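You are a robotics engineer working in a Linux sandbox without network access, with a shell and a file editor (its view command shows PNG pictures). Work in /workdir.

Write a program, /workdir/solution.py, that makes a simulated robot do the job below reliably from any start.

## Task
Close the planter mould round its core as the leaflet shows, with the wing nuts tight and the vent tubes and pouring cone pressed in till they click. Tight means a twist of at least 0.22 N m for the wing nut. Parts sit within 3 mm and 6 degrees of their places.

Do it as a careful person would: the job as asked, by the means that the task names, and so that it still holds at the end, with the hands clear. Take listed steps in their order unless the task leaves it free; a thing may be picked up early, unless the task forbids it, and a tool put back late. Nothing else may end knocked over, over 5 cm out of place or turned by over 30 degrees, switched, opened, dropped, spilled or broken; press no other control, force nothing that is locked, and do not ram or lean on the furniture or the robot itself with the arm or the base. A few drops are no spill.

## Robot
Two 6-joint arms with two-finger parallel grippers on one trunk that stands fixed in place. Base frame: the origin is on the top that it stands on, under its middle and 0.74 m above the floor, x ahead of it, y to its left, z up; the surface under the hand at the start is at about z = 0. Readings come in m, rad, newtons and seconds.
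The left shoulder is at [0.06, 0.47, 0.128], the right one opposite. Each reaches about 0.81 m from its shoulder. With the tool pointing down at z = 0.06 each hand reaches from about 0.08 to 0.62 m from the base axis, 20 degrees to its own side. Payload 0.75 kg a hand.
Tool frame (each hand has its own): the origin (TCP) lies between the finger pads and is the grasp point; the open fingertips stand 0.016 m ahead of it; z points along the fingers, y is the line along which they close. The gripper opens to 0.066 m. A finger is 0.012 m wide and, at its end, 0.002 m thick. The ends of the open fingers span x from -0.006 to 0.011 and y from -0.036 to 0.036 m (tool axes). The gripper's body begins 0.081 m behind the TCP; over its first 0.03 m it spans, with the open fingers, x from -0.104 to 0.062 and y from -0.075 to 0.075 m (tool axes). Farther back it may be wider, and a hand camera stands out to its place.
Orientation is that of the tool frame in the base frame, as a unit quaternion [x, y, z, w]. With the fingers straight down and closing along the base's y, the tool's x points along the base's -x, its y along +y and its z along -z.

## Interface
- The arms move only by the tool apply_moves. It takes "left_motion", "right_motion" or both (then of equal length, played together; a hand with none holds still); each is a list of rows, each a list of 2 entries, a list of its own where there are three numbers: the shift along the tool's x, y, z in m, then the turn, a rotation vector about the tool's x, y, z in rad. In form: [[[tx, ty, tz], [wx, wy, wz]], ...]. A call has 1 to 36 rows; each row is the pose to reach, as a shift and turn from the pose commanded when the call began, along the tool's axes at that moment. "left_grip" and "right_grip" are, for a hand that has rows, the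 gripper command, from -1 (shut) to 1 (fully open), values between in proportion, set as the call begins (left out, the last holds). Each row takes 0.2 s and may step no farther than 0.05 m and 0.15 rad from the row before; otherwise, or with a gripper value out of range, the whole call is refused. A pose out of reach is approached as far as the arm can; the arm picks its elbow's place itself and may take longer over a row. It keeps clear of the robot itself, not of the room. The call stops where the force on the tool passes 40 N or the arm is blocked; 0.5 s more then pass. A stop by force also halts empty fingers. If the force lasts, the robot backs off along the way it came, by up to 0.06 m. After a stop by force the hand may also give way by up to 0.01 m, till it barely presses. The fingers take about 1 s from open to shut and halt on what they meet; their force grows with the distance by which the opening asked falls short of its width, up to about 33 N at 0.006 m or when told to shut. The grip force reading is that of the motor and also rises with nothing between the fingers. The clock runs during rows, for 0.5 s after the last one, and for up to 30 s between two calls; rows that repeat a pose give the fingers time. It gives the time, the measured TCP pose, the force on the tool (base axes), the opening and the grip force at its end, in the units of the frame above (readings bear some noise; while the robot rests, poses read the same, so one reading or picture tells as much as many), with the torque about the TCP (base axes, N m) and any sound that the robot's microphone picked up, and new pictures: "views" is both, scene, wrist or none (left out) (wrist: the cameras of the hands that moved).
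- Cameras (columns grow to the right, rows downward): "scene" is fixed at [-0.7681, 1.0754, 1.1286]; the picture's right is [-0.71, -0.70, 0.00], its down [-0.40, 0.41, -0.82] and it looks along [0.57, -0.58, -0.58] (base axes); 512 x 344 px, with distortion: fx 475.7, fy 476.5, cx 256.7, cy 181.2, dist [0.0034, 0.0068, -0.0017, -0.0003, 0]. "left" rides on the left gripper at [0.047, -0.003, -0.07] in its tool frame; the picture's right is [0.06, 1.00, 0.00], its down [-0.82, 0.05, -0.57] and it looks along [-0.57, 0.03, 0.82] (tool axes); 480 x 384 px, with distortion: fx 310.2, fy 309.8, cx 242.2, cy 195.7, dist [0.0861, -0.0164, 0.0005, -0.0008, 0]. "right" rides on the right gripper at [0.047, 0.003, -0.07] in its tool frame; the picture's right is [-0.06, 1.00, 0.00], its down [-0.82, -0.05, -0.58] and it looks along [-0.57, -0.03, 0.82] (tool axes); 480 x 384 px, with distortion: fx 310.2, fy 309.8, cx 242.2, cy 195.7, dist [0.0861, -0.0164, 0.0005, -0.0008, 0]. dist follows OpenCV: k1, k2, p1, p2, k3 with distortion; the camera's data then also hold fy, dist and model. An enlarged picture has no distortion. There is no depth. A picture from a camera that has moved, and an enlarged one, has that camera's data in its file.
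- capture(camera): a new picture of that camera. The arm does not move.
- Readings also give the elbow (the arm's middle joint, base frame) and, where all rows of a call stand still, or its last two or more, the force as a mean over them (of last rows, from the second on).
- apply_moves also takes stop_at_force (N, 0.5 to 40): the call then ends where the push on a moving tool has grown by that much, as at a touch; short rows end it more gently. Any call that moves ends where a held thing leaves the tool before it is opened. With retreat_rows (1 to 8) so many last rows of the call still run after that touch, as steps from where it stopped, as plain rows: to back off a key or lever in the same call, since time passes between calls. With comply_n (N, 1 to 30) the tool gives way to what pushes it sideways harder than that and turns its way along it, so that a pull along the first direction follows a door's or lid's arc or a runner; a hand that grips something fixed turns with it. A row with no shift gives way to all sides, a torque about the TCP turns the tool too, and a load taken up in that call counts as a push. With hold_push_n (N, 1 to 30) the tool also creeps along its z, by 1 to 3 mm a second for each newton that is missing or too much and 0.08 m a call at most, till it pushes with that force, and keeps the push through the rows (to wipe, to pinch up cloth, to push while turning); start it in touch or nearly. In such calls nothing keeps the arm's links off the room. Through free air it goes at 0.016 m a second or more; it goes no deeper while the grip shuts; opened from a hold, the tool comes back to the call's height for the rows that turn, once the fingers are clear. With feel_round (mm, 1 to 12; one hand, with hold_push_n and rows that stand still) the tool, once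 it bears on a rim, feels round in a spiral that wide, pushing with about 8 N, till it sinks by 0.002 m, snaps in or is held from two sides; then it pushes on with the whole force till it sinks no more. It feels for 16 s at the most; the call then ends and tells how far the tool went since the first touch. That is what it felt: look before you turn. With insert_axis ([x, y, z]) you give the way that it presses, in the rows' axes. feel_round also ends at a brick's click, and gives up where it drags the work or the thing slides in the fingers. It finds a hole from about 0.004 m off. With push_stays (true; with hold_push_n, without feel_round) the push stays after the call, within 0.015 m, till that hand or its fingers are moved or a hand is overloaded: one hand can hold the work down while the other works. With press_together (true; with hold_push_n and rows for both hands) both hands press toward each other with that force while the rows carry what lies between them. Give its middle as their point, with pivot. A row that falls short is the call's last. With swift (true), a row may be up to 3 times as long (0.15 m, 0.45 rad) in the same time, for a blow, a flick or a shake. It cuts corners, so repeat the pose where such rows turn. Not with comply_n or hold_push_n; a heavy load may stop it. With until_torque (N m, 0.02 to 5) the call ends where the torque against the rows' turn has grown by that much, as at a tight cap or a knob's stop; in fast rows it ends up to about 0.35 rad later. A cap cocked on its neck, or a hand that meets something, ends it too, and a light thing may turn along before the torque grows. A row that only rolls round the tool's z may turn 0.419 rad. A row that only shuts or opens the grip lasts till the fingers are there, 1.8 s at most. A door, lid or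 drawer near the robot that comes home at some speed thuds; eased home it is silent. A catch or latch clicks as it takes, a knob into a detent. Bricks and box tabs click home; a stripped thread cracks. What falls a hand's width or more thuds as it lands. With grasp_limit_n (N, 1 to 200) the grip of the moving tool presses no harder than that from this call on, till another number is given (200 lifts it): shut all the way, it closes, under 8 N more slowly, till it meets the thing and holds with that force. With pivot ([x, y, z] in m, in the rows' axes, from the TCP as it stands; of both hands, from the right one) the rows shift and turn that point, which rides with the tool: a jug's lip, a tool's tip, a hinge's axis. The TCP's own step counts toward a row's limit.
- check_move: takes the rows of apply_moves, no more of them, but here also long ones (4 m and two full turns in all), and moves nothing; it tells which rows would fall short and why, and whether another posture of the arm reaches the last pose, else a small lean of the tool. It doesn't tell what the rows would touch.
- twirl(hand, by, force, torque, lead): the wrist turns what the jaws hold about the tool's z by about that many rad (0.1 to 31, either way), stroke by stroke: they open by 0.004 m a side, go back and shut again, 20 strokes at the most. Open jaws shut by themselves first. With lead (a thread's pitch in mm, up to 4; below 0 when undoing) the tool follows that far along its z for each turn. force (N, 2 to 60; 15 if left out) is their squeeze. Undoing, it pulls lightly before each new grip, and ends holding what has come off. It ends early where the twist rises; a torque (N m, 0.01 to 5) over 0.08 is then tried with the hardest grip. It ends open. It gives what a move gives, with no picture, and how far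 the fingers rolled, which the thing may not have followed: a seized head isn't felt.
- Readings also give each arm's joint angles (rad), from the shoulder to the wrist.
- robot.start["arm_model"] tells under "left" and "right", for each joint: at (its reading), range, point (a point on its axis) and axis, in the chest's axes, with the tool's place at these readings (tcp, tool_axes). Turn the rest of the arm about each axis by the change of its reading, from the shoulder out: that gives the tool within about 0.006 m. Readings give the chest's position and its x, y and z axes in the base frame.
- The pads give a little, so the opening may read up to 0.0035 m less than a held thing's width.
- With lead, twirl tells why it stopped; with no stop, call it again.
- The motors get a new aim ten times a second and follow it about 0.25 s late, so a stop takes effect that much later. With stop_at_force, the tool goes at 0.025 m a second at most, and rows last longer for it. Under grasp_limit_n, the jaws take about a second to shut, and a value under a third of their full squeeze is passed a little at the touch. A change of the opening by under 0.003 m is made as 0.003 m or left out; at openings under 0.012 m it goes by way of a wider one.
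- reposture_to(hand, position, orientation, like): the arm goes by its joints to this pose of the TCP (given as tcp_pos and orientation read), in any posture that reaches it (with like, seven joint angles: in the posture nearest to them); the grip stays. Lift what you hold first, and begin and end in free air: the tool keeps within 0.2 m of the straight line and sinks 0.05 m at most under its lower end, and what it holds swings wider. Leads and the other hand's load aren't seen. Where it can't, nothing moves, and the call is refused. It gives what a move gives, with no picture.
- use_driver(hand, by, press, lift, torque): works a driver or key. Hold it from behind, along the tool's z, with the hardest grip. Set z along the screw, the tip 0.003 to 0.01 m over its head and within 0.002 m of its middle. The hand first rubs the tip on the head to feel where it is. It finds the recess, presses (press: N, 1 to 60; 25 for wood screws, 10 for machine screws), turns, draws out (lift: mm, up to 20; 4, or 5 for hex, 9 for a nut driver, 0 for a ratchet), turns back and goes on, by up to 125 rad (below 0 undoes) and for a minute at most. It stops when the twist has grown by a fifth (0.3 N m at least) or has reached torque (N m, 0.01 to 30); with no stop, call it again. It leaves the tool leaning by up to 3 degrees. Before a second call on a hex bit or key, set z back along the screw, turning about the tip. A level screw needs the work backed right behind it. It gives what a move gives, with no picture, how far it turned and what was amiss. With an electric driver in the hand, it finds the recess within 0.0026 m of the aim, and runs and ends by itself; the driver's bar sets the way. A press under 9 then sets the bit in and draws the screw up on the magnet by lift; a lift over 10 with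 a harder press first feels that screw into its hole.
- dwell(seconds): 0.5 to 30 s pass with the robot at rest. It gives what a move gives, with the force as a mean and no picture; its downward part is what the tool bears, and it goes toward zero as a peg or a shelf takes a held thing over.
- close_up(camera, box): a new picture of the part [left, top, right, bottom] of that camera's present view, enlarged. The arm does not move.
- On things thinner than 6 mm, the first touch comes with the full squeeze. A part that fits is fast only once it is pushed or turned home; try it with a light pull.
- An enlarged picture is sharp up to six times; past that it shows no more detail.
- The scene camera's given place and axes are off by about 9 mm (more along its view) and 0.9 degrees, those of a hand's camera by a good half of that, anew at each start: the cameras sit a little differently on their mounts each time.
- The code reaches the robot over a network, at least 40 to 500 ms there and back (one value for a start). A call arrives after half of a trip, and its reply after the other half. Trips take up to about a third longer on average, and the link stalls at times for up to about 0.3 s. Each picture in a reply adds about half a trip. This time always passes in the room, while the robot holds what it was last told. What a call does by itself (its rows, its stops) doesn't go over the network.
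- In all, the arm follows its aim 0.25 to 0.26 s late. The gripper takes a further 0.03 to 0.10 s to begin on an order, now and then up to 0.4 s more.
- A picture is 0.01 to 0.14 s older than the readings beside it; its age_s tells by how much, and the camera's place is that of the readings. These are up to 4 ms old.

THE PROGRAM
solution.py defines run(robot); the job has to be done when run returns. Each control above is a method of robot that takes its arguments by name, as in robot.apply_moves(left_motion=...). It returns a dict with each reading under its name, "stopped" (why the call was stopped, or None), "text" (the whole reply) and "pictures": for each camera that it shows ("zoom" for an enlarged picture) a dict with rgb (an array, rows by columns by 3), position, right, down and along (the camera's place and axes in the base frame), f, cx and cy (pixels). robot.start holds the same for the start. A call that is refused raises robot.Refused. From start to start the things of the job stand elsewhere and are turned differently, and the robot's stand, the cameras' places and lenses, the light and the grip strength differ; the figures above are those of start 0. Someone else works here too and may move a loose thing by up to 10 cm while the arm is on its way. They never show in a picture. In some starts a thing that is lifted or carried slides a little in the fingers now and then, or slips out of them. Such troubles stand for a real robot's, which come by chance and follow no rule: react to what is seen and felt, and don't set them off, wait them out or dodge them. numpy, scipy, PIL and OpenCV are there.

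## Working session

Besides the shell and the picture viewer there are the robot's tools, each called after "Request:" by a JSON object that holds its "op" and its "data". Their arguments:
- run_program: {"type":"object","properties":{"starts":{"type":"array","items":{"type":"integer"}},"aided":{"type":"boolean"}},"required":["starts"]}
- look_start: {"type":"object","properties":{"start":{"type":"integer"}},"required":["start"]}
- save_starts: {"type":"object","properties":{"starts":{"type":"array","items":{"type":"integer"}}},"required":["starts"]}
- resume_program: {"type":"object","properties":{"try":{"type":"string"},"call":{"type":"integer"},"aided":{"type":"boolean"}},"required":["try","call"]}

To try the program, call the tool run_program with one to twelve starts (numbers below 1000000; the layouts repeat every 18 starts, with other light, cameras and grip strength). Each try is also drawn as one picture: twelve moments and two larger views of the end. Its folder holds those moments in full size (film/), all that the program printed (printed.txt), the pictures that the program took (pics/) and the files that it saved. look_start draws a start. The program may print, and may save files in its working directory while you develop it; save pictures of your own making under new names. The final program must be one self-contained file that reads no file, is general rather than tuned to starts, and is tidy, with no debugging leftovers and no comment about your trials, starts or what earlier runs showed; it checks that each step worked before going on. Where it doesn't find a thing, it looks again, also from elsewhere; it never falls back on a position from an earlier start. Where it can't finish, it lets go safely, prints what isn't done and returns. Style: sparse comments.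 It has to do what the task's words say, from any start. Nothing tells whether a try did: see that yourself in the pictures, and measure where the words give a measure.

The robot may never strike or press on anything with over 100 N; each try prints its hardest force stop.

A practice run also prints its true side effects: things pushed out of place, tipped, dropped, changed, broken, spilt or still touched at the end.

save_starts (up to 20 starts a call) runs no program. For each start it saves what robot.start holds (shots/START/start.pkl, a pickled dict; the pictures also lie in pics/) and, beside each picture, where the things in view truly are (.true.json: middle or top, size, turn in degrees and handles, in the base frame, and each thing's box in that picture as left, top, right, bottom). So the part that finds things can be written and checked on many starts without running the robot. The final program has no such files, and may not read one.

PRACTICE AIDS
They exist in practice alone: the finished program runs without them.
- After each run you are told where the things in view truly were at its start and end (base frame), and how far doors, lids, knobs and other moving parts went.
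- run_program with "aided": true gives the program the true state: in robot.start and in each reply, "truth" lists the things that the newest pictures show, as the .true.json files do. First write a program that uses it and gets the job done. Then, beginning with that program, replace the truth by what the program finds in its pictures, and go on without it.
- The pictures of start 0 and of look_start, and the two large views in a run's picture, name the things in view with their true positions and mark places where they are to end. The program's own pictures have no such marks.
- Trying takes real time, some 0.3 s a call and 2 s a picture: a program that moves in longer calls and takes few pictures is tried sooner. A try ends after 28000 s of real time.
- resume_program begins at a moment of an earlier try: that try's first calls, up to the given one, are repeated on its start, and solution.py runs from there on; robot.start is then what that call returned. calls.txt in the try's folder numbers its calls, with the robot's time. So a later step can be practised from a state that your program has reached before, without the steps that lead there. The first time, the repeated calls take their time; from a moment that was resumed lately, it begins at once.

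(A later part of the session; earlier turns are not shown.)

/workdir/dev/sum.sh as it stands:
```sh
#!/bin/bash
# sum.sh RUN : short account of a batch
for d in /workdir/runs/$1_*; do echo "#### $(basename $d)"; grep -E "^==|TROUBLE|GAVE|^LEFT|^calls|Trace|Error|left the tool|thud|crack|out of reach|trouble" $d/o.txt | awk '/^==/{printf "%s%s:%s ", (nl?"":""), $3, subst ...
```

```bash
cd /workdir; dev/sum.sh 042; cat src/a_geom.py src/c_parts.py
```

```text
#### 042_start1
0:135 1:192 2:220 3:243 4:282 5:319 6:376 7:405 8:443 9:493 
   [270 apply_moves]  left hand out of reach, approached as far as the arm can: row 13 (row 13: joint 4 at its
10:538 11:692 12:877 13:1030 14:1222 15:1296 16:1372 17:1450 18:1539 
LEFT []
calls 750 sim 1596 wall 2534 in calls 2464 cpu 67
#### 042_start13
0:131 1:179 2:211 3:277 4:320 5:364 6:402 7:441 8:484 
   [262 apply_moves]  left hand out of reach, approached as far as the arm can: row 9 (row 9: joint 6 at its e
   [263 apply_moves]  left hand out of reach, approached as far as the arm can: row 2 (row 2: joint 6 at its e
   [264 apply_moves]  left hand out of reach, approached as far as the arm can: row 2 (row 2: joint 6 at its e
  TROUBLE the left arm was stopped on its way
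   [265 apply_moves]  left hand out of reach, approached as far as the arm can: row 2 (row 2: joint 6 at its e
   [266 apply_moves]  left hand out of reach, approached as far as the arm can: row 2 (row 2: joint 6 at its e
   [267 apply_moves]  left hand out of reach, approached as far as the arm can: row 2 (row 2: joint 6 at its e
  trouble in recover the left arm was stopped on its way
   [268 apply_moves]  left hand out of reach, approached as far as the arm can: row 2 (row 2: joint 6 at its e
   [269 apply_moves]  left hand out of reach, approached as far as the arm can: row 2 (row 2: joint 4, 6 at it
   [270 apply_moves]  left hand out of reach, approached as far as the arm can: row 2 (row 2: joint 4, 6 at it
  trouble in recover the left arm was stopped on its way
GAVE UP the left arm was stopped on its way
   [271 apply_moves]  left hand out of reach, approached as far as the arm can: row 2 (row 2: joint 4, 6 at it
   [272 apply_moves]  left hand out of reach, approached as far as the arm can: row 2 (row 2: joint 4, 6 at it
   [273 apply_moves]  left hand out of reach, approached as far as the arm can: row 2 (row 2: joint 4, 6 at it
  trouble in recover the left arm was stopped on its way
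LEFT [('clip', 1), ('lid', 1), ('wing nut', 4), ('vent tube', 4), ('pouring cone', 1)]
calls 281 sim 534 wall 647 in calls 598 cpu 40
#### 042_start15
0:126 1:165 2:198 3:228 4:266 5:344 6:386 7:424 
  TROUBLE the clip did not go in
   [301 apply_moves] stopped in row 11 (left hand): the held thing left the tool; the commanded pose is now th
  trouble in recover a clip went missing
  TROUBLE the mould was not where it had been
  TROUBLE a clip went missing
  TROUBLE the mould was not where it had been
  TROUBLE a clip did not sit right
      2   TROUBLE the mould was not where it had been
GAVE UP the mould was not where it had been
LEFT [('clip', 2), ('lid', 1), ('wing nut', 4), ('vent tube', 4), ('pouring cone', 1)]
calls 368 sim 683 wall 1093 in calls 1025 cpu 58
#### 042_start8
0:131 1:215 2:255 3:297 4:333 5:381 6:417 7:463 8:502 
   [278 apply_moves]  left hand out of reach, approached as far as the arm can: row 8 (row 8: joint 6 at its e
   [279 apply_moves]  left hand out of reach, approached as far as the arm can: row 2 (row 2: joint 6 at its e
   [280 apply_moves]  left hand out of reach, approached as far as the arm can: row 2 (row 2: joint 6 at its e
  TROUBLE the left arm was stopped on its way
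   [281 apply_moves]  left hand out of reach, approached as far as the arm can: row 2 (row 2: joint 6 at its e
   [282 apply_moves]  left hand out of reach, approached as far as the arm can: row 2 (row 2: joint 6 at its e
   [283 apply_moves]  left hand out of reach, approached as far as the arm can: row 2 (row 2: joint 6 at its e
  trouble in recover the left arm was stopped on its way
   [284 apply_moves]  left hand out of reach, approached as far as the arm can: row 2 (row 2: joint 6 at its e
   [285 apply_moves]  left hand out of reach, approached as far as the arm can: row 2 (row 2: joint 6 at its e
   [286 apply_moves]  left hand out of reach, approached as far as the arm can: row 2 (row 2: joint 6 at its e
  trouble in recover the left arm was stopped on its way
GAVE UP the left arm was stopped on its way
   [287 apply_moves]  left hand out of reach, approached as far as the arm can: row 2 (row 2: joint 6 at its e
   [288 apply_moves]  left hand out of reach, approached as far as the arm can: row 2 (row 2: joint 6 at its e
   [289 apply_moves]  left hand out of reach, approached as far as the arm can: row 2 (row 2: joint 6 at its e
  trouble in recover the left arm was stopped on its way
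LEFT [('clip', 1), ('lid', 1), ('wing nut', 4), ('vent tube', 4), ('pouring cone', 1)]
calls 297 sim 551 wall 672 in calls 619 cpu 40
import numpy as np
import cv2
from scipy.spatial.transform import Rotation

MM = 1e-3
DEG = np.pi / 180
EX, EY, EZ = np.eye(3)
OPEN = 0.066
inv = np.linalg.inv
norm = np.linalg.norm


# ---------------------------------------------------------------- geometry

def rot(v):
    return cv2.Rodrigues(np.array(v, float))[0]


def rotvec(R):
    return Rotation.from_matrix(R[:3, :3]).as_rotvec()


def frame(p=(0, 0, 0), R=None):
    T = np.eye(4)
    T[:3, 3] = p
    if R is not None:
        T[:3, :3] = R
    return T


def shift(x=0.0, y=0.0, z=0.0):
    return frame((x, y, z))


def turn(x=0.0, y=0.0, z=0.0):
    return frame(R=rot((x, y, z)))


def flat(x, y, yaw, z=0.0):
    return frame((x, y, z), rot((0, 0, yaw)))


def twist(v):
    return frame(v[:3], rot(v[3:6]))


def untwist(T):
    return np.r_[T[:3, 3], rotvec(T)]


def adjoint(T):
    R = T[:3, :3]
    return np.block([[R, np.cross(T[:3, 3], R.T).T], [np.zeros((3, 3)), R]])


def apply(T, P):
    return np.asarray(P) @ T[:3, :3].T + T[:3, 3]


def placed(T, P):
    """The points at each of several poses."""
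    return P @ np.swapaxes(T[..., :3, :3], -1, -2) + T[..., None, :3, 3]


def unit(v):
    return v / np.maximum(norm(v, axis=-1, keepdims=True), 1e-12)


def heading(v):
    return np.arctan2(v[1], v[0])


def wrap(a, period=2 * np.pi):
    return (a + period / 2) % period - period / 2


def angle(a, b):
    return np.arccos(np.clip(unit(a) @ unit(b), -1, 1))


def swing(a, b):
    """Smallest rotation that takes direction a to b."""
    return rot(unit(np.cross(a, b)) * angle(a, b))


def about(T, point, R):
    """T turned by R (base axes) about a point."""
    return frame(point, R) @ frame(-np.asarray(point)) @ T


# ---------------------------------------------------------------- meshes

ANY, STEEL, ORANGE, YELLOW, GREEN, BLUE, BLACK, WHITE, WOOD, HOLE, LINER = range(11)


class Mesh:
    """Triangles with a colour each; edges (i, j, face, face) with the weight they get in a fit."""

    def __init__(self, V, F, C, E, W):
        self.V, self.F, self.C, self.E, self.W = V, F, C, E, W
        self.N = unit(np.cross(V[F[:, 1]] - V[F[:, 0]], V[F[:, 2]] - V[F[:, 0]]))
        a, b = E[:, 2], E[:, 3]
        self.crease = ((self.N[a] * self.N[b]).sum(1) < 0.8) | (a == b) | (C[a] != C[b])

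    def __add__(self, o):
        nv, nf = len(self.V), len(self.F)
        return Mesh(np.r_[self.V, o.V], np.r_[self.F, o.F + nv], np.r_[self.C, o.C],
                    np.r_[self.E, o.E + [nv, nv, nf, nf]], np.r_[self.W, o.W])

    def moved(self, T):
        return Mesh(apply(T, self.V), self.F, self.C, self.E, self.W)

    def round_z(self, n):
        out = self
        for k in range(1, n):
            out = out + self.moved(turn(z=2 * np.pi * k / n))
        return out


def solid(V, F, C, weight):
    """A mesh from vertices in mm; weight is a number or one for each vertex."""
    V, F = np.array(V, float) * MM, np.array(F)
    sides = {}
    for k, f in enumerate(F.tolist()):
        for i, j in zip(f, f[1:] + f[:1]):
            sides.setdefault((min(i, j), max(i, j)), []).append(k)
    E = np.array([[i, j, f[0], f[-1]] for (i, j), f in sides.items()])
    w = np.broadcast_to(np.array(weight, float), len(V))
    return Mesh(V, F, np.broadcast_to(C, len(F)), E, np.minimum(w[E[:, 0]], w[E[:, 1]]))


def lathe(profile, colour, n=32, weight=1.0):
    """Body of revolution from (r, z) points that run up the outside."""
    a = np.arange(n) * 2 * np.pi / n
    V = [(max(r, 0.01) * np.cos(t), max(r, 0.01) * np.sin(t), z) for r, z in profile for t in a]
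    colours = np.broadcast_to(colour, len(profile) - 1)
    F, C = [], []
    for k, c in enumerate(colours):
        for i in range(n):
            p, q = k * n + i, k * n + (i + 1) % n
            F += [(p, q, q + n), (p, q + n, p + n)]
            C += [c, c]
    w = np.broadcast_to(weight, len(profile)) * np.array([r > 0 for r, _ in profile])
    return solid(V, F, C, np.repeat(w, n))


def triangulate(P):
    def side(a, b, c):
        return (b[0] - a[0]) * (c[1] - a[1]) - (b[1] - a[1]) * (c[0] - a[0])
    left, out = list(range(len(P))), []
    while len(left) > 2:
        for k in range(len(left)):
            t = left[k - 2], left[k - 1], left[k]
            a, b, c = (P[i] for i in t)
            inside = any(min(side(a, b, P[m]), side(b, c, P[m]), side(c, a, P[m])) >= 0
                         for m in left if m not in t)
            if side(a, b, c) > 0 and not inside:
                break
        out.append(t)
        left.remove(t[1])
    return out


def prism(outline, z0, z1, colour, top=None, weight=1.0):
    """Upright prism on a counter-clockwise outline; colour may be given for each side."""
    n = len(outline)
    V = [(x, y, z) for z in (z0, z1) for x, y in outline]
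    colours = np.broadcast_to(colour, n)
    F, C = [], []
    for i, c in enumerate(colours):
        j = (i + 1) % n
        F += [(i, j, j + n), (i, j + n, i + n)]
        C += [c, c]
    for a, b, c in triangulate(outline):
        F += [(c, b, a), (a + n, b + n, c + n)]
        C += [colours[0] if top is None else top] * 2
    return solid(V, F, C, weight)


def box(x, y):
    return [(x, -y), (x, y), (-x, y), (-x, -y)]


def mirrored(half):
    """Closes an outline that runs counter-clockwise through y >= 0."""
    return list(half) + [(x, -y) for x, y in half[::-1]]


def surface(mesh, spacing, colours=range(11)):
    """Points spread evenly over a mesh's faces of the given colours."""
    out = []
    for a, b, c in mesh.V[mesh.F[np.isin(mesh.C, colours)]]:
        n = int(2 * max(norm(b - a), norm(c - a), norm(c - b)) / spacing) + 1
        u, v = np.triu_indices(n + 1)
        out.append(a + u[:, None] * (b - a) / n + (n - v[:, None]) * (c - a) / n)
    P = np.concatenate(out)
    return P[np.unique(np.round(P / spacing), axis=0, return_index=True)[1]]
# ---------------------------------------------------------------- the parts (sizes in mm)

QUARTER_TURN = np.pi / 2
DOWN = turn(y=np.pi)
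TIP = 0.016


def plate_mesh():
    slab = lathe([(148.5, 0), (148.5, 17), (147.1, 18), (0, 18)], STEEL, 4, [0.2, 0, 0.3, 0])
    disc = lathe([(54.15, 18), (52.35, 23.5), (0, 23.5)], ORANGE, 48)
    pin = lathe([(5.5, 23.5), (5.5, 37), (3.9, 41), (0, 41)], STEEL, 16)
    post = prism([(7.47 * np.cos(a), 7.47 * np.sin(a)) for a in np.arange(6) * np.pi / 3], 18, 108.1, STEEL)
    post += lathe([(3.87, 108.1), (3.87, 122), (1.8, 126.4), (0, 126.4)], STEEL, 12)
    peg = lathe([(3.85, 18), (3.85, 26), (1.9, 30), (0, 30)], STEEL, 12)
    corner = post.moved(shift(94 * MM)) + peg.moved(shift(72 * MM))
    return (slab + corner.round_z(4)).moved(turn(z=np.pi / 4)) + disc + pin


def quarter_mesh():
    a = np.linspace(-0.784, 0.784, 13)
    wall = [(62 * np.cos(t), 62 * np.sin(t)) for t in a] + [(55 * np.cos(t), 55 * np.sin(t)) for t in a[::-1]]
    mesh = prism(wall, 0, 89.8, [YELLOW] * 12 + [LINER] * 14, ORANGE, ([1] * 14 + [0.1] * 11 + [1]) * 2)
    mesh.V[:13, :2] *= 61 / 62
    flange = [(61.7, 0.1), (83.8, 0.1), (83.8, 6.5), (78.3, 6.5), (78.3, 4.3), (61.7, 4.3)]
    mesh += prism(flange, 0, 89.3, [ORANGE] + [YELLOW] * 5, YELLOW).moved(turn(z=-np.pi / 4))
    mesh += prism([(x, -y) for x, y in flange[::-1]], 0, 89.3, YELLOW).moved(turn(z=np.pi / 4))
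    mesh += prism(mirrored([(83, 3.7), (81.2, 7.9), (77, 9.7), (60.5, 11.8)]), 0, 5, YELLOW)
    return mesh + lathe([(4.5, 5.05), (4.2, 5.05), (0, 5.05)], [YELLOW, HOLE], 16, [0, 1, 0]).moved(shift(72 * MM))


def clip_mesh():
    half = [(8.3, 7.6), (8.07, 8.75), (7.42, 9.72), (6.45, 10.37), (5.3, 10.6), (-8.23, 10.6),
            (-8.23, 5.4), (-5.25, 5.4), (-5.25, 7.75), (2.1, 7.75)]
    return prism(mirrored(half), 0, 84, BLACK)


def lid_mesh():
    z = 7.95
    corner = lathe([(4.9, z), (4.6, z), (0, z)], [YELLOW, HOLE], 16, [0, 1, 0]).moved(shift(66.47 * MM, 66.47 * MM))
    vent = lathe([(7.8, z), (5.4, z), (4, z), (0, z)], [BLUE, YELLOW, HOLE], 16).moved(shift(43 * MM))
    boss = lathe([(16, 7.9), (16, 30), (8.4, 30), (8.4, 7.9)], WHITE, 32, [1, 1, 1, 0])
    return prism(box(78, 78), 0, 7.9, YELLOW) + (corner + vent).round_z(4) + boss


def nut_mesh():
    hub = lathe([(4.2, 11), (4.2, 0), (9.2, 0), (7, 11), (4.2, 11)], STEEL, 20)
    wing = prism([(8.3, 2.2), (11.8, 2.8), (19.8, 11), (19.8, 19.6), (19.1, 21.3), (17.6, 22.7), (14.9, 22.9),
                  (12.2, 22.2), (6.3, 11.2)], -1.7, 1.7, STEEL)
    return hub + wing.moved(turn(x=QUARTER_TURN)).round_z(2)


FINGER_RINGS = ((-73, -30, 27, 8, 30), (-50, -30, 27, 6.5, 27), (-30, -19.15, 16.35, 4.61, 22.7),
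                (16, -2.5, 7.5, -0.09, 1.55))


def finger_mesh(side):
    V = [(x, side * y, z) for z, a, b, c, d in FINGER_RINGS for x, y in ((b, c), (b, d), (a, d), (a, c))]
    F = prism(box(1, 1), 0, 1, BLACK).F
    F = np.concatenate([F[:8], F[:8] + 4, F[:8] + 8, F[9::2] + 8])
    mesh = solid(V, F[:, ::side], BLACK, 1.0)
    mesh.W[mesh.E[:, 1] < 12] = 0
    return mesh


FINGERS = finger_mesh(1), finger_mesh(-1)


def fingers(gap):
    mesh = FINGERS[0].moved(shift(y=gap / 2)) + FINGERS[1].moved(shift(y=-gap / 2))
    mesh.crease[:] = False
    return mesh


def block(x0, x1, y, z0, z1):
    return prism([(x1, -y), (x1, y), (x0, y), (x0, -y)], z0, z1, BLACK)


BODY = (block(-41, 34, 79, -104, -78) + block(-29, 21, 79, -80, -69) + block(-45, 35, 35, -230, -104)
        + block(-111, -45, 29, -137, -88) + block(30, 66, 24, -94, -67))
UPRIGHT, ON_ITS_SIDE = np.eye(4), turn(x=QUARTER_TURN)


class Grip:
    """A way to hold a part: the tool's pose in the part's frame.

    The fingers close level along `yaw`; a positive `lean` brings the camera over the part. Angles in degrees.
    `cost` says how poorly the camera then sees the part go in; `rest` is how the part lies meanwhile;
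    `give` is how far the opening may read under the width.
    """

    def __init__(self, point, yaw, lean, width, room, beyond, cost, rest=UPRIGHT, give=4.5):
        self.point = np.array([2.5, 0, 16 - beyond]) * MM
        self.pose = (frame(np.array(point) * MM) @ inv(rest) @ turn(z=(yaw - 90) * DEG) @ DOWN @ turn(y=lean * DEG)
                     @ frame(-self.point))
        self.width, self.least, self.cost = width * MM, (width - give) * MM, cost
        self.opening = min(OPEN, (width + 2 * room) * MM)
        corners = np.r_[FINGERS[0].V + [0, self.opening / 2, 0], FINGERS[1].V - [0, self.opening / 2, 0], BODY.V]
        self.tips, self.bulk = corners[corners[:, 2] > 0], corners[corners[:, 2] < 0]

    def dip(self, T):
        """How far the open fingertips would reach into the table."""
        return np.maximum(0, 0.5 * MM - placed(T, self.tips)[..., 2].min(-1))


def pinches(point, yaws, leans, width, room, beyond, **more):
    return [Grip(point, yaw, lean, width, room, beyond, cost, **more) for yaw in yaws for lean, cost in leans.items()]


def quarter_grips():
    """By the top of the wall; and, to stand it up, across a corner or by a flange."""
    def at(r, a, z):
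        return r * np.cos(a * DEG), r * np.sin(a * DEG), z

    costs = {(0, 0): 0, (0, 15): 0.2, (15, 0): 0.5, (15, 15): 0.3, (15, 28): 1.2, (28, 15): 1.5, (28, 28): 2,
             (-15, 0): 1.5, (-15, -10): 2.5, (-30, 0): 8}
    grips = [Grip(at(58.5, a, 77), a + flip, lean, 7, 5, 4, cost)
             for (lean, aside), cost in costs.items() for a, flip in ((-aside, 0), (aside, 180))]
    for side in (1, -1):
        for lean in (55, 65, 75, -55, -65, -75):
            turned = np.sign(lean) * 90
            grips.append(Grip(at(69.4, 45 * side, 55), 135 * side + turned, lean, 28.8, 5, 5, np.inf))
            grips.append(Grip(at(81, 42.7 * side, 55), 45 * side + turned, lean, 6.5, 4, 8, np.inf))
    return grips


class Kind:
    """order: how many turns about z look the same (0: all); clue: what marks it in a picture;
    laid: how it can lie besides upright; fallen: how else it may end up; stands: how it is put down, at what cost."""

    def __init__(self, name, mesh, order, count, clue, grips=(), laid=(), fallen=(), stands=((0, UPRIGHT),)):
        self.name, self.mesh, self.order, self.count, self.clue = name, mesh, order, count, clue
        self.grips, self.points = list(grips), surface(mesh, 0.007)
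        self.marks = surface(mesh, 0.003, range(11) if STEEL in clue else clue)
        self.centre = (mesh.V.min(0) + mesh.V.max(0)) / 2
        self.size = np.ptp(mesh.V, axis=0)
        self.rests, self.fallen = [self.resting(T) for T in (UPRIGHT, *laid)], [self.resting(T) for T in fallen]
        self.stands = [(cost, self.resting(T)) for cost, T in stands]
        self.flips = [UPRIGHT]

    def resting(self, T):
        return shift(*-apply(T, self.centre)[:2], -apply(T, self.mesh.V)[:, 2].min()) @ T

    def turned(self, pose, by):
        """The pose that looks the same and is turned about its own axis by about that much."""
        step = 2 * np.pi / (self.order or 1000)
        return pose @ turn(z=step * np.round(by / step))

    def nearest(self, pose, like):
        """Of the poses that look the same, the one that is nearest to another."""
        pose = max((pose @ flip for flip in self.flips), key=lambda T: T[:3, 2] @ like[:3, 2])
        return self.turned(pose, heading((inv(pose) @ like)[:, 0]))

    def differ(self, a, b):
        """How far the thing's points lie apart at two poses, at most."""
        P = self.points[::10]
        return norm(apply(inv(a) @ self.nearest(b, a), P) - P, axis=1).max()

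    def settled(self, pose, like):
        """A fitted pose, put exactly at the rest that it is close to."""
        pose = self.nearest(pose, like)
        if abs(pose[2, 2]) < 0.9:
            pose = self.turned(pose, wrap(heading(pose[2]) - QUARTER_TURN))
        up = max(((pose @ flip)[:3, :3] @ rest[2, :3] for rest in self.rests + self.fallen for flip in self.flips),
                 key=lambda v: v[2])
        return about(pose, apply(pose, self.centre), swing(up, EZ)) if angle(up, EZ) < 6 * DEG else pose


ROUND = range(0, 360, 20)
MILD = {0: 0, 15: 0.2, 30: 0.8, -15: 1, -30: 3}
SIDEWAYS = {90: 0.3, 75: 0, 60: 0, 50: 0.3, 40: 1, -40: 8, -50: 8, -60: 8, -75: 8, -90: 8}
STEEP = {45: 1.5, 60: 2, -45: 5, -60: 6}
ASKEW = -30, 0, 30, 150, 180, 210
RELAY_ONLY = dict.fromkeys(range(-45, 46, 15), np.inf)
FROM_BELOW = dict.fromkeys((105, 120, -105, -120), np.inf)
ON_ITS_WINGS, ON_ITS_RIM = turn(x=121 * DEG), turn(x=65.7 * DEG)

PLATE = Kind("plate", plate_mesh(), 4, 1, [ORANGE])
CORE = Kind("core", lathe([(0, 0), (28.4, 0), (26, 66), (23.5, 69), (0, 69)], GREEN, 32), 0, 1, [GREEN],
            pinches((0, 0, 54), ROUND, MILD, 53, 7, 4) + pinches((0, 0, 54), (0, 180), STEEP, 53, 7, 5),
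            fallen=[turn(x=92 * DEG)], stands=[(0, UPRIGHT), (3, turn(x=92 * DEG))])
QUARTER = Kind("quarter", quarter_mesh(), 1, 4, [ORANGE, YELLOW], quarter_grips(),
               fallen=[turn(y=102.4 * DEG), turn(y=-QUARTER_TURN)])
CLIP = Kind("clip", clip_mesh(), 1, 4, [BLACK],
            pinches((0, 0, 73), (90, 270), {0: 0, 15: 0, 30: 0.5, 45: 1, 60: 2, -15: 3, -30: 8, -45: 8}, 21.2, 5, 4)
            + pinches((0, 0, 73), (0, 180), {0: 1, 15: 1, 30: 1.5, 45: 2, 60: 3, -45: 8}, 16.5, 5, 4)
            + pinches((0, 0, 42), (90, 270), dict.fromkeys((90, -90), np.inf), 21.2, 5, 4)
            + pinches((0, 0, 42), (0, 180), dict.fromkeys((90, -90), np.inf), 16.5, 5, 4),
            fallen=[turn(y=QUARTER_TURN), turn(y=-QUARTER_TURN), ON_ITS_SIDE],
            stands=[(1, UPRIGHT)] + [(0, turn(*v)) for v in np.array([EX, -EX, EY, -EY]) * QUARTER_TURN])
LID = Kind("lid", lid_mesh(), 4, 1, [YELLOW], pinches((0, 0, 18), ROUND, MILD, 32, 8, 4))
NUT = Kind("wing nut", nut_mesh(), 2, 4, [STEEL],
           pinches((0, 0, 15), (0, 180), {**SIDEWAYS, **MILD, **FROM_BELOW}, 39.6, 6, 5)
           + pinches((0, 0, 6), (70, 90, 110, 250, 270, 290), RELAY_ONLY, 16, 6, 3, rest=ON_ITS_SIDE, give=7),
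           [ON_ITS_SIDE], [ON_ITS_WINGS] + [ON_ITS_SIDE @ turn(z=roll * DEG) for roll in (-22, 22)],
           [(0, UPRIGHT), (3.5, ON_ITS_WINGS)])
TUBE = Kind("vent tube", lathe([(3, 10), (3, 0), (3.01, 0), (3.75, 1.5), (3.75, 7.07), (6.35, 7.07), (6.35, 49),
                                (4, 49), (4, 30)], BLUE, 20, [0, 0.3, 1, 1, 1, 1, 1, 0.3, 0]), 0, 4, [BLUE],
            pinches((0, 0, 36), (0, 180), SIDEWAYS, 12.7, 7, 3.5) + pinches((0, 0, 40), ROUND, MILD, 12.7, 7, 3.5)
            + sum((pinches((0, 0, z), ASKEW, RELAY_ONLY, 12.7, 8, 3.5, rest=ON_ITS_SIDE) for z in (17, 39)), [])
            + sum((pinches((x, 0, 24.5), (90, 270), RELAY_ONLY, 49, 6, 2, rest=ON_ITS_SIDE) for x in (-4, 0, 4)), []),
            [ON_ITS_SIDE], stands=[(0, ON_ITS_SIDE)])
CONE = Kind("pouring cone", lathe([(0, 0), (7, 0), (8.26, 2), (8.26, 15.4), (14.05, 15.4), (14.05, 19.5), (26, 41.2),
                                   (26, 55.2), (24.3, 55.2), (24.3, 41.2), (5, 19.5)], WHITE, 32,
                                  [0, 1, 1, 1, 1, 1, 1, 1, 1, 0, 0]), 0, 1, [STEEL],
            pinches((0, 0, 46), ROUND, MILD, 52, 7, 3, give=10)
            + pinches((0, 0, 48), (0, 180), {**STEEP, **FROM_BELOW}, 52, 7, 4, give=10),
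            [ON_ITS_RIM], [DOWN], [(0, UPRIGHT), (1, ON_ITS_RIM)])
CLIP.flips.append(shift(z=0.084) @ turn(x=np.pi))
VENT_BLOCK = Kind("vent block", prism(box(140, 30), 0, 22, WOOD), 2, 1, [WOOD])
CLIP_BLOCK = Kind("clip block", prism(box(110, 22.5), 0, 18, WOOD), 2, 1, [WOOD])
CLIP.rests.append(shift(z=0.005))
TUBE.rests.append(shift(z=0.009))
CONE.marks = CONE.marks[CONE.marks[:, 2] > 0.052]
LEAFLET = Kind("leaflet", prism([(1.5, 0), (1.5, 297)] + [(-1.5, h) for h in range(297, -1, -11)], -210, 210, WHITE)
               .moved(turn(y=30 * DEG) @ turn(x=QUARTER_TURN)), 1, 1, [WHITE])

FOOT = (lathe([(111, 0), (111, 20), (0, 20)], BLACK, 8).moved(turn(z=np.pi / 8))
        + lathe([(75, 20), (75, 130), (0, 130)], BLACK, 12)
        + prism(box(70, 75), 0, 75, BLACK).moved(shift(-0.12)))
STAND = [(lathe([(55, 0), (55, 900), (0, 900)], BLACK, 12), shift()),
         (FOOT, shift(0.06, 0.47)), (FOOT, shift(0.06, -0.47))]
BEYOND = [(prism(box(600, 100), 0, z, ANY), shift(0.3, y)) for y, z in ((0.75, 80), (0.83, 380), (-0.88, 380))]
```

View /workdir/runs/042_start1/film.png

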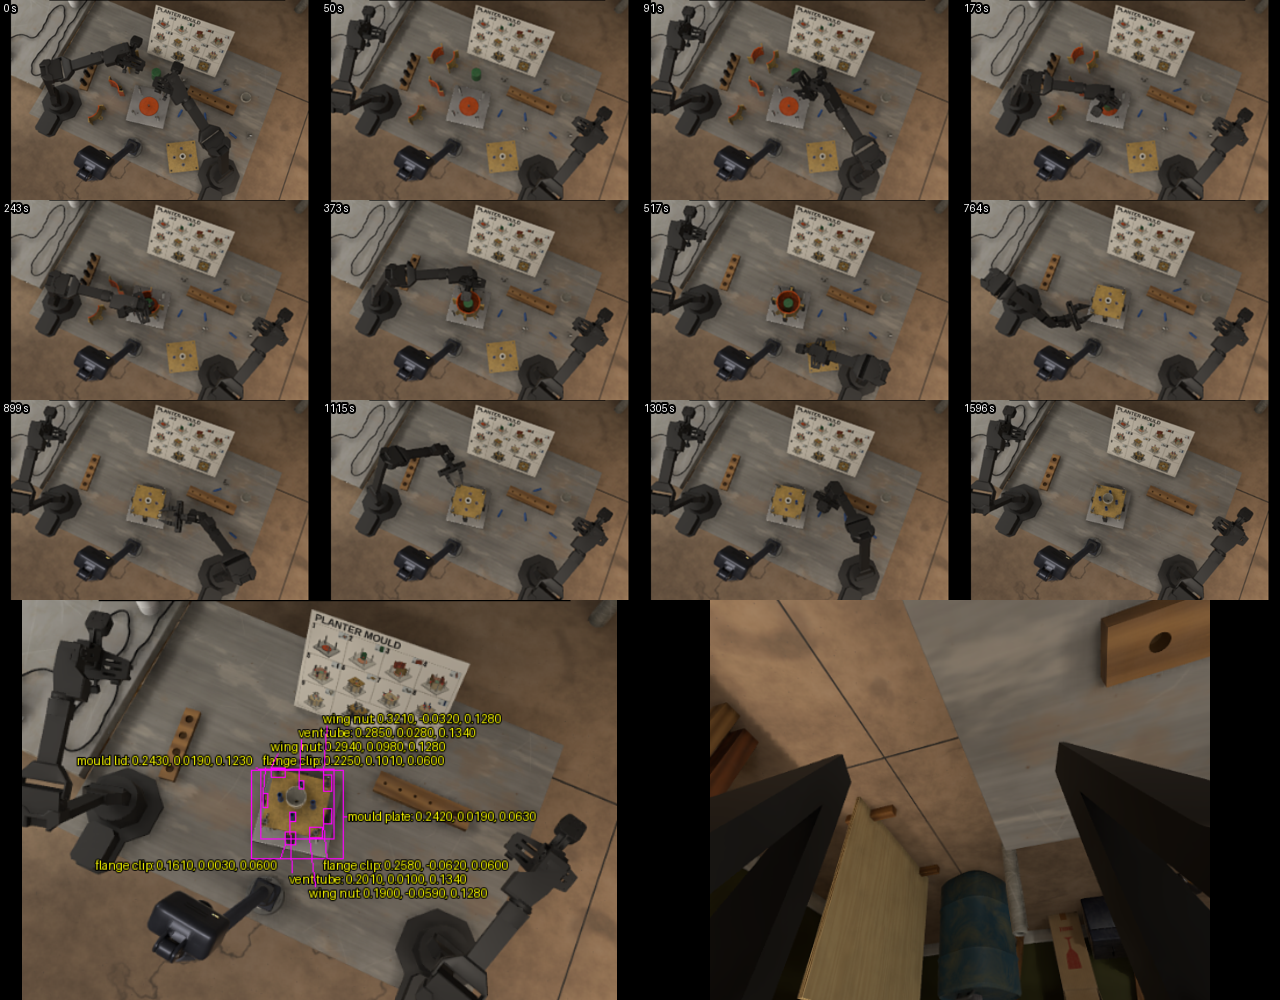

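```bash
cd /workdir; cat src/d_arm.py src/f_plan.py
```

```text
# ---------------------------------------------------------------- arms

UPPER, FORE, HAND = np.array([0.05955, 0, 0.3]), 0.3, 0.1997
NUDGE = 0.011       # a joint takes no notice of a much smaller change of its command
SUBSETS = [np.nonzero([k >> j & 1 for j in range(6)])[0] for k in range(1, 64)]
JOINTS = [0, 1, 3, 4, 5, 6]


def spin(axis, a):
    R = np.zeros(np.shape(a) + (3, 3))
    i, j = (axis + 1) % 3, (axis + 2) % 3
    R[..., axis, axis] = 1
    R[..., i, i] = R[..., j, j] = np.cos(a)
    R[..., j, i], R[..., i, j] = np.sin(a), -np.sin(a)
    return R


def frames(p, R):
    T = np.zeros(R.shape[:-2] + (4, 4))
    T[..., :3, :3], T[..., :3, 3], T[..., 3, 3] = R, p, 1
    return T


def camera_frame(pic):
    u, _, vt = np.linalg.svd(np.c_[pic["right"], pic["down"], pic["along"]])
    return frame(pic["position"], u @ vt)


class Arm:
    """One arm. Joint angles q are the true ones: the readings plus the calibrated offsets."""

    def __init__(self, robot, side):
        self.robot, self.side = robot, side
        model = robot.start["arm_model"][side]
        self.shoulder = np.add(model["point"][1], robot.start["chest position"])
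        self.limits = np.array(model["range"])[JOINTS]
        self.offset, self.sag, self.way = np.zeros((3, 6))
        self.read(robot.start)
        self.forget()
        self.nominal = inv(self.tool) @ camera_frame(robot.start["pictures"][side])
        self.mount = self.nominal
        self.gain = table_gain(robot.start["pictures"][side]["rgb"])
        self.held = self.grip = self.grasp = self.hold = None
        self.snaps = 0

    def chain(self, q):
        """Elbow, wrist and tool pose."""
        base = spin(2, q[..., 0])
        fore = base @ spin(1, q[..., 1] + q[..., 2] - np.pi / 2)
        R = fore @ spin(0, q[..., 3]) @ spin(1, q[..., 4] + np.pi / 2) @ spin(2, q[..., 5])
        elbow = self.shoulder + base @ spin(1, q[..., 1]) @ UPPER
        wrist = elbow + FORE * fore[..., 0]
        return elbow, wrist, frames(wrist + HAND * R[..., 2], R)

    def fk(self, q):
        return self.chain(q)[2]

    def ik(self, T):
        w = T[..., :3, 3] - HAND * T[..., :3, 2] - self.shoulder
        yaw, rise = np.arctan2(w[..., 1], w[..., 0]), np.arctan2(w[..., 2], norm(w[..., :2], axis=-1))
        d, a = norm(w, axis=-1), norm(UPPER)
        upper = np.pi / 2 - rise - np.arccos(np.clip((a * a + d * d - FORE ** 2) / (2 * a * d), -1, 1))
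        upper -= np.arctan2(UPPER[0], UPPER[2])
        pitch = np.arccos(np.clip((FORE ** 2 + d * d - a * a) / (2 * FORE * d), -1, 1)) - rise
        M = np.swapaxes(spin(2, yaw) @ spin(1, pitch), -1, -2) @ T[..., :3, :3]
        return np.stack([yaw, upper, pitch + np.pi / 2 - upper, np.arctan2(M[..., 1, 2], -M[..., 2, 2]),
                         np.arccos(np.clip(M[..., 0, 2], -1, 1)), np.arctan2(M[..., 0, 1], -M[..., 0, 0])], -1)

    def slack(self, q):
        read = q - self.offset
        return np.minimum(read - self.limits[:, 0], self.limits[:, 1] - read).min(-1)

    def ease(self, q):
        """How far a posture is from the joints' stops, from singular postures and from the hand meeting the arm."""
        bend, roll = np.sin(q[..., 4]), q[..., 5]
        housing = np.arccos((bend * (25 * abs(np.sin(roll)) - 107 * np.cos(roll)) - 67 * np.cos(q[..., 4])) / 129)
        own = np.minimum.reduce([q[..., 2] - 0.4, 2.7 - q[..., 2], q[..., 4] - 0.3, 2.6 - abs(q[..., 3]),
                                 housing - 0.45])
        return np.minimum(self.slack(q) - 0.04, own)

    def read(self, reply):
        get = lambda name: reply[self.side + "_" + name]
        self.q = self.ik(frame(get("tcp_pos"), Rotation.from_quat(get("orientation")).as_matrix())) + self.offset
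        self.tool = self.fk(self.q)
        self.gap, self.squeeze = get("finger_gap"), get("gripper_force")
        self.force, self.torque = np.array(get("ft_force")), np.array(get("torque"))
        self.reply = reply

    def call(self, name, **args):
        reply = getattr(self.robot, name)(**args)
        self.read(reply)
        self.snaps += "snap" in str(reply.get("heard"))
        return reply

    def play(self, rows, opening=None, **args):
        """False if the robot stopped early."""
        if opening is not None:
            args[self.side + "_grip"] = float(np.clip(2 * opening / OPEN - 1, -1, 1))
        reply = self.call("apply_moves", **{self.side + "_motion": rows}, **args)
        if reply["stopped"] or "out of reach" in reply["text"] or abs(self.command + self.offset - self.q).max() > 0.2:
            self.forget()
            return False
        return True

    def rows(self, commands, step):
        """Rows through the joint commands, for as far as one call goes, and the commands that are left."""
        origin, rows, last = inv(self.fk(self.command)), [], np.zeros(6)
        commands = list(commands)
        while commands and len(rows) < 32 and norm(last[3:]) < 2.4:
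            share = 1.0
            for _ in range(12):
                q = self.command + share * (commands[0] - self.command)
                row = untwist(origin @ self.fk(q))
                excess = max(norm(row[:3] - last[:3]) / step, norm(row[3:] - last[3:]) / min(0.14, 12 * step))
                if excess <= 1:
                    break
                share /= np.ceil(excess)
            if share == 1.0:
                commands.pop(0)
            rows.append([row[:3].tolist(), row[3:].tolist()])
            self.command, last = q, row
        return rows, commands

    def send(self, commands, step=0.045, **args):
        while len(commands):
            rows, commands = self.rows(commands, step)
            if not self.play(rows, **args):
                return False
        return True

    def set_fingers(self, opening):
        self.send([self.command] * 2, opening=opening)

    def roll(self, by, step=0.41, wait=0, nudge=(0, 0, 0), **args):
        """Turns the last joint, after waiting for the fingers and shifting the tool by a nudge in base axes."""
        origin, n = self.fk(self.command), int(abs(by) / step) + 1
        offset = (origin[:3, :3].T @ nudge).tolist()
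        self.command = self.ik(shift(*nudge) @ origin) + [0, 0, 0, 0, 0, by]
        return self.play([[offset, [0, 0, by * max(k, 0) / n]] for k in range(1 - wait, n + 1)], **args)

    def push(self, force, rows=2, **args):
        """Presses straight down."""
        down = (self.tool[:3, :3].T @ -EZ).tolist()
        self.play([[[0, 0, 0], [0, 0, 0]]] * rows, hold_push_n=force, insert_axis=down, **args)
        self.forget()

    def aim(self, q, way):
        """The command at which the joints, moving the given way, come to rest at q despite weight and friction."""
        upper = UPPER[0] * np.cos(q[1]) + UPPER[2] * np.sin(q[1])
        pitch = q[1] + q[2] - np.pi / 2
        fore = FORE * np.cos(pitch)
        hand = HAND * (np.cos(pitch) * np.cos(q[4]) - np.sin(pitch) * np.sin(q[4]) * np.cos(q[3]))
        shoulder, elbow = upper + 0.64 * fore + 0.21 * hand, fore + 0.37 * hand
        friction = np.array([4.8, 2.6 + 29.6 * abs(shoulder), 7.2 + 8 * elbow, 3.7, 3.1, 6])
        weight = np.array([0, -52.3 * shoulder, -35.5 * elbow, 9 * np.sin(q[3]) * np.sin(q[4]), -20 * hand, 0])
        return q - self.offset + self.sag + 1e-3 * (weight + way * friction)

    def forget(self):
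        """For after the robot has changed the commanded pose by itself."""
        self.way = np.zeros(6)
        self.command, self.lost = self.aim(self.q, self.way), True

    def sync(self):
        """Makes the commanded pose known again; in free air only."""
        if self.lost:
            T = self.fk(self.command)
            try:
                self.call("reposture_to", hand=self.side, position=T[:3, 3].tolist(),
                          orientation=Rotation.from_matrix(T[:3, :3]).as_quat().tolist(),
                          like=np.insert(self.command, 2, 0).tolist())
                self.lost = False
            except self.robot.Refused:
                pass

    def learn(self, moved, gain):
        miss = moved * (self.command - self.aim(self.q, self.way))
        if self.lost:
            self.command = self.command - np.clip(miss, -0.02, 0.02)
        else:
            self.sag = self.sag + gain * np.clip(miss, -0.015, 0.015)

    def follow(self, path, touching=False, **args):
        """Goes through joint angles, leading each joint by its friction."""
        commands, at, command, run = [], self.q, self.command, np.zeros(6)
        for q in path:
            moves = abs(q - at) > 0.004
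            way = np.where(moves, np.sign(q - at), self.way)
            if not commands:
                commands.append(command + 0.8 * (self.aim(at, way) - self.aim(at, self.way)))
            run = np.where(way == self.way, run, 0) + moves * abs(q - at)
            at, command, self.way = np.where(moves, q, at), np.where(moves, self.aim(q, way), command), way
            commands.append(command)
        done = self.send(commands, **args)
        if done and not touching:
            self.learn(run > NUDGE, 0.25)
        return done

    def jacobian(self, point):
        q = self.q + 1e-5 * np.eye(6)
        return np.array([np.r_[apply(T, point) - apply(self.tool, point), rotvec(T @ inv(self.tool))]
                         for T in self.fk(q)]).T / 1e-5

    def error(self, T, point=(0, 0, 0)):
        """The shift of a point of the tool and the turn that are missing to pose T, in base axes."""
        return np.r_[apply(T, point) - apply(self.tool, point), rotvec(T @ inv(self.tool))]

    def settle(self, T, point=(0, 0, 0), level=0.5 * MM, height=1.5 * MM, tilt=0.8 * DEG, tries=10):
        """Each move of a joint ends a little off by chance, so only the joints that matter are moved again."""
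        weight = 1 / np.array([level, level, height, tilt, tilt, tilt])
        for _ in range(tries):
            e = weight * self.error(T, point)
            if max(norm(e[:2]), abs(e[2]), norm(e[3:])) < 1:
                return True
            J = weight[:, None] * self.jacobian(point)
            plans = []
            for joints in SUBSETS:
                d = np.linalg.lstsq(J[:, joints], e, rcond=None)[0]
                plans.append((norm(e - J[:, joints] @ d) ** 2 + (0.0018 * norm(J[:, joints])) ** 2, joints, d))
            _, joints, d = min(plans, key=lambda plan: plan[0])
            change = np.zeros(6)
            change[joints] = d
            moved = change != 0
            self.way = np.where(moved, np.sign(change), self.way)
            command = np.where(moved, self.aim(self.q + change, self.way), self.command)
            short = moved & ((command - self.command) * self.way < NUDGE)
            back = np.where(short, np.minimum(command * self.way, self.command * self.way) - NUDGE, 0) * self.way
            back = np.where(short, back, self.command)
            if self.send([back, back, command] if short.any() else [command]):
                self.learn(moved, 0.4)
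        return False
# ---------------------------------------------------------------- clearance and routes

FINGER_POINTS, BODY_POINTS = surface(FINGERS[0], 0.008), surface(BODY, 0.015)


def hand_points(opening, load=None):
    """The hand and what it holds, in the tool's frame."""
    one = FINGER_POINTS + [0, opening / 2, 0]
    return np.concatenate([one, one * [1, -1, 1], BODY_POINTS] + ([] if load is None else [load]))


class Map:
    """Heights of what stands on the table, grown by several margins."""

    CELL, CORNER, SHAPE = 0.002, np.array([-0.3, -0.9]), (600, 900)
    MARGINS = np.float32([0, 2, 4, 6, 8, 12, 18, 26]) * np.float32(MM)

    def __init__(self, meshes):
        tri = np.concatenate([apply(T, m.V)[m.F[m.N @ T[2, :3] > 0.02]] for m, T in meshes])
        tri = tri[np.argsort(tri[:, :, 2].max(1))]
        cells = np.round(16 * (tri[:, :, 1::-1] - self.CORNER[::-1]) / self.CELL).astype(np.int32)
        height = np.full(self.SHAPE, -1, np.float32)
        for corners, z in zip(cells, tri[:, :, 2].max(1).tolist()):
            cv2.fillConvexPoly(height, corners, z, cv2.LINE_8, 4)
        layers = []
        for margin in self.MARGINS:
            r = int(round(margin / self.CELL))
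            layers.append(cv2.dilate(height, (np.hypot(*np.mgrid[-r:r + 1, -r:r + 1]) < r + 0.45).astype(np.uint8)))
        self.layers = np.stack(layers, -1)

    def gaps(self, P):
        """Each point's distance from the things on the table; below 0 inside them."""
        cell = np.clip(np.round((P[..., :2] - self.CORNER) / self.CELL).astype(int), 0, np.array(self.SHAPE) - 1)
        above = P[..., 2:].astype(np.float32) - self.layers[cell[..., 0], cell[..., 1]]
        return np.minimum(above, self.MARGINS).max(-1)

    def clearance(self, arm, q, points, table=0.0):
        """For each posture in q. `table` is added to the height over the table top."""
        out = []
        for chunk in np.array_split(q, len(q) // 60 + 1):
            elbow, wrist, T = arm.chain(chunk)
            P = placed(T, points)
            forearm = wrist[:, None] + np.linspace(0, 1, 12)[:, None] * (elbow - wrist)[:, None] - 0.04 * EZ
            gap = np.minimum(self.gaps(P).min(1), self.gaps(forearm).min(1))
            out.append(np.minimum(gap, P[..., 2].min(1) + table))
        return np.concatenate(out)


def line(arm, start, end, step=0.015):
    """Postures along a straight line between two poses of the tool, without the first."""
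    move = untwist(inv(start) @ end)
    n = int(max(norm(move[:3]) / step, norm(move[3:]) / 0.1)) + 1
    return arm.ik(np.array([start @ twist(move * k / n) for k in range(1, n + 1)]))


def duration(path):
    return sum(abs((b - a) * [1.5, 1.5, 1.5, 1, 1, 1]).max() for a, b in zip(path, path[1:]))


def route(arm, goal, obstacles, points):
    """Postures that lead to a goal, rising at both ends and between them as far as needed, and their clearance."""
    def raised(q, heights):
        out = [arm.ik(shift(z=h) @ arm.fk(q)) for h in heights]
        return [(0, q)] + [(h, p) for h, p in zip(heights, out) if arm.ease(p) > min(0, arm.ease(q)) - 0.005
                           and abs(p - q).max() < 1.5]

    def upright(q, h):
        return list(line(arm, arm.fk(q), shift(z=h) @ arm.fk(q), 0.04)) if h else []

    start, chance, options = arm.q, np.random.default_rng(0), []
    ends = [raised(q, (0.03, 0.06, 0.1, 0.15, 0.22)) for q in (start, goal)]
    ample = min([0.02] + [obstacles.clearance(arm, np.array([q for _, q in end]), points).max() - MM for end in ends])
    for up, a in ends[0]:
        for down, b in ends[1]:
            half = (a + b) / 2
            detours = half - [0, 0.2, 0, 0, 0, 0] + chance.normal(size=(240 // len(ends[0]) // len(ends[1]), 6)) * 0.35
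            for middle in [m for _, m in raised(half, (0.07, 0.15, 0.25))] + [half - [0, 0.4, 0, 0, 0, 0], *detours]:
                options.append((duration([start, a, middle, b, goal]), up, down, [a, middle, b]))
    best = None
    for _, up, down, via in sorted(options, key=lambda o: o[0]):
        q = np.concatenate([np.linspace(a, b, int(duration([a, b]) / 0.06) + 2) for a, b in zip(via, via[1:])])
        floor = min(0, arm.ease(via[0]), arm.ease(via[2])) - 0.1
        within = arm.ease(q).min() > floor and arm.slack(via[1]) > 0.04
        gap = obstacles.clearance(arm, q[::4], points).min() if within else -1
        if best is None or gap > best[0] + MM:
            gap = min(gap, obstacles.clearance(arm, q, points).min())
            if best is None or gap > best[0] + MM:
                best = gap, upright(start, up) + via[1:2] + upright(goal, down)[::-1] + [goal]
            if gap > ample:
                break
    return best[1], best[0]


BACK = shift(z=-0.055)
RELAY = 3           # the cost of putting a part down on its way


def cheapest(options, surcharge):
    """Of (cost, ...) tuples, the one that is cheapest with its surcharge; None if none is finite."""
    best = None
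    for option in sorted((o for o in options if o[0] < np.inf), key=lambda o: o[0])[:400]:
        if best and option[0] >= best[0]:
            break
        cost = option[0] + surcharge(*option[1:])
        if cost < (best[0] if best else np.inf):
            best = (cost,) + option[1:]
    return best


class Planner:
    """Chooses the arm, the grip and the end pose for bringing a part from one place to another."""

    def __init__(self, arms, kind, obstacles, shelf=()):
        self.arms, self.kind, self.obstacles, self.shelf = arms, kind, obstacles, list(shelf)

    @staticmethod
    def strain(arm, tools):
        ease = np.min([arm.ease(arm.ik(T)) for T in tools], 0)
        return np.where(ease > 0.02, 6 * np.maximum(0, 0.3 - ease), np.inf)

    def room(self, arm, grip, pose):
        """A cost for how near the open hand comes to other things."""
        q = arm.ik(pose @ grip.pose @ np.array([np.eye(4), BACK]))
        gap = self.obstacles.clearance(arm, q, hand_points(grip.opening), table=0.02).min()
        return max(0, 9 - gap / MM) ** 2 / 10 if gap > 0.0005 else np.inf

    def at_rest(self, arm, grip, poses):
        """The cost of taking the part, or of putting it down, at each of the poses."""
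        T = poses @ grip.pose
        dip, low = grip.dip(T), (T[:, 2, :3] @ grip.bulk.T).min(1) + T[:, 2, 3]
        ok = (low > 0.004) & (dip < 0.004) & (T[:, 2, 2] < 0.1)
        cost = 2 * (1 + T[:, 2, 2]) + 2 * abs(T[:, 2, 1]) + 400 * dip + 200 * np.maximum(0, 0.012 - low)
        cost[~ok], T = np.inf, T[ok]
        if ok.any():
            cost[ok] += self.strain(arm, [T, T @ BACK, shift(z=0.06) @ T])
        return cost

    def take(self, arm, grip, pose):
        cost = self.at_rest(arm, grip, pose[None])[0]
        return cost + self.room(arm, grip, pose) if cost < np.inf else cost

    def takes(self, pose, failed=()):
        options = [(self.take(arm, grip, pose) + 2 * failed.count(grip), arm, grip)
                   for arm in self.arms for grip in self.kind.grips]
        return sorted((o for o in options if o[0] < np.inf), key=lambda o: o[0])

    def end(self, arm, grip, goals, rise, near=None):
        """The cheapest of the goals for this grip, to be come at from `rise` above."""
        T = goals @ grip.pose
        costs = grip.cost + self.strain(arm, [T, shift(z=rise / 2) @ T, shift(z=rise) @ T, T @ BACK])
        if near is not None:
            costs = costs + 0.1 * abs(arm.ik(T) - near).max(1)
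        return cheapest(zip(costs, goals), lambda goal: self.room(arm, grip, goal))

    def direct(self, takes, pose, goals, rise):
        ends = {}

        def surcharge(arm, grip):
            ends[arm, grip] = self.end(arm, grip, goals, rise, arm.ik(pose @ grip.pose))
            return ends[arm, grip][0] - grip.cost if ends[arm, grip] else np.inf

        best = cheapest([(c + grip.cost, arm, grip) for c, arm, grip in takes], surcharge)
        return best and best + (ends[best[1:]][1],)

    def spots(self, stands):
        """Poses at which the part could be put down, and a cost for each."""
        grid = np.mgrid[0.12:0.53:0.035, -0.42:0.45:0.035].reshape(2, -1).T
        grid = grid[self.obstacles.gaps(np.c_[grid, np.zeros(len(grid))]) > 0.025]
        ground = np.array([flat(x, y, yaw * DEG) for x, y in grid for yaw in range(0, 360, 30)])
        poses = np.concatenate([ground @ rest for _, rest in stands])
        gap = self.obstacles.gaps(placed(poses, self.kind.points[::len(self.kind.points) // 30]) * [1, 1, 0]).min(1)
        costs = np.repeat([cost for cost, _ in stands], len(ground)) + 100 * (0.026 - gap)
        return np.array(list(poses[gap > 0.01]) + self.shelf), np.r_[costs[gap > 0.01], [0.5] * len(self.shelf)]

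    def relay(self, takes, goals, rise):
        """A spot from which the part can be taken in a better way, if need be after one more such stop."""
        spots, stop = self.spots(self.kind.stands)
        if not (takes and len(spots)):
            return None
        stop += 0.5 * norm(spots[:, :2, 3] - goals[0, :2, 3], axis=1)
        hands = [(arm, grip) for arm in self.arms for grip in self.kind.grips]
        at = np.array([self.at_rest(*hand, spots) for hand in hands])
        ends = [row.min() + hand[1].cost < np.inf and self.end(*hand, goals, rise) for hand, row in zip(hands, at)]
        ends = np.array([end[0] if end else np.inf for end in ends])
        onward = np.minimum(ends, RELAY + (at + stop + (at + ends[:, None]).min(0)).min(1))
        first = np.array([c + 2 * (grip.cost == np.inf) + at[hands.index((arm, grip))] for c, arm, grip in takes])
        second = at + onward[:, None]
        options = [(first[i, k] + stop[k] + second[j, k], takes[i][1:], hands[j], spots[k])
                   for k, (i, j) in enumerate(zip(first.argmin(0), second.argmin(0)))]
        best = cheapest(options, lambda a, b, spot: self.room(*a, spot) + self.room(*b, spot))
        return best and (best[0] + RELAY, *best[1], best[3])
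```

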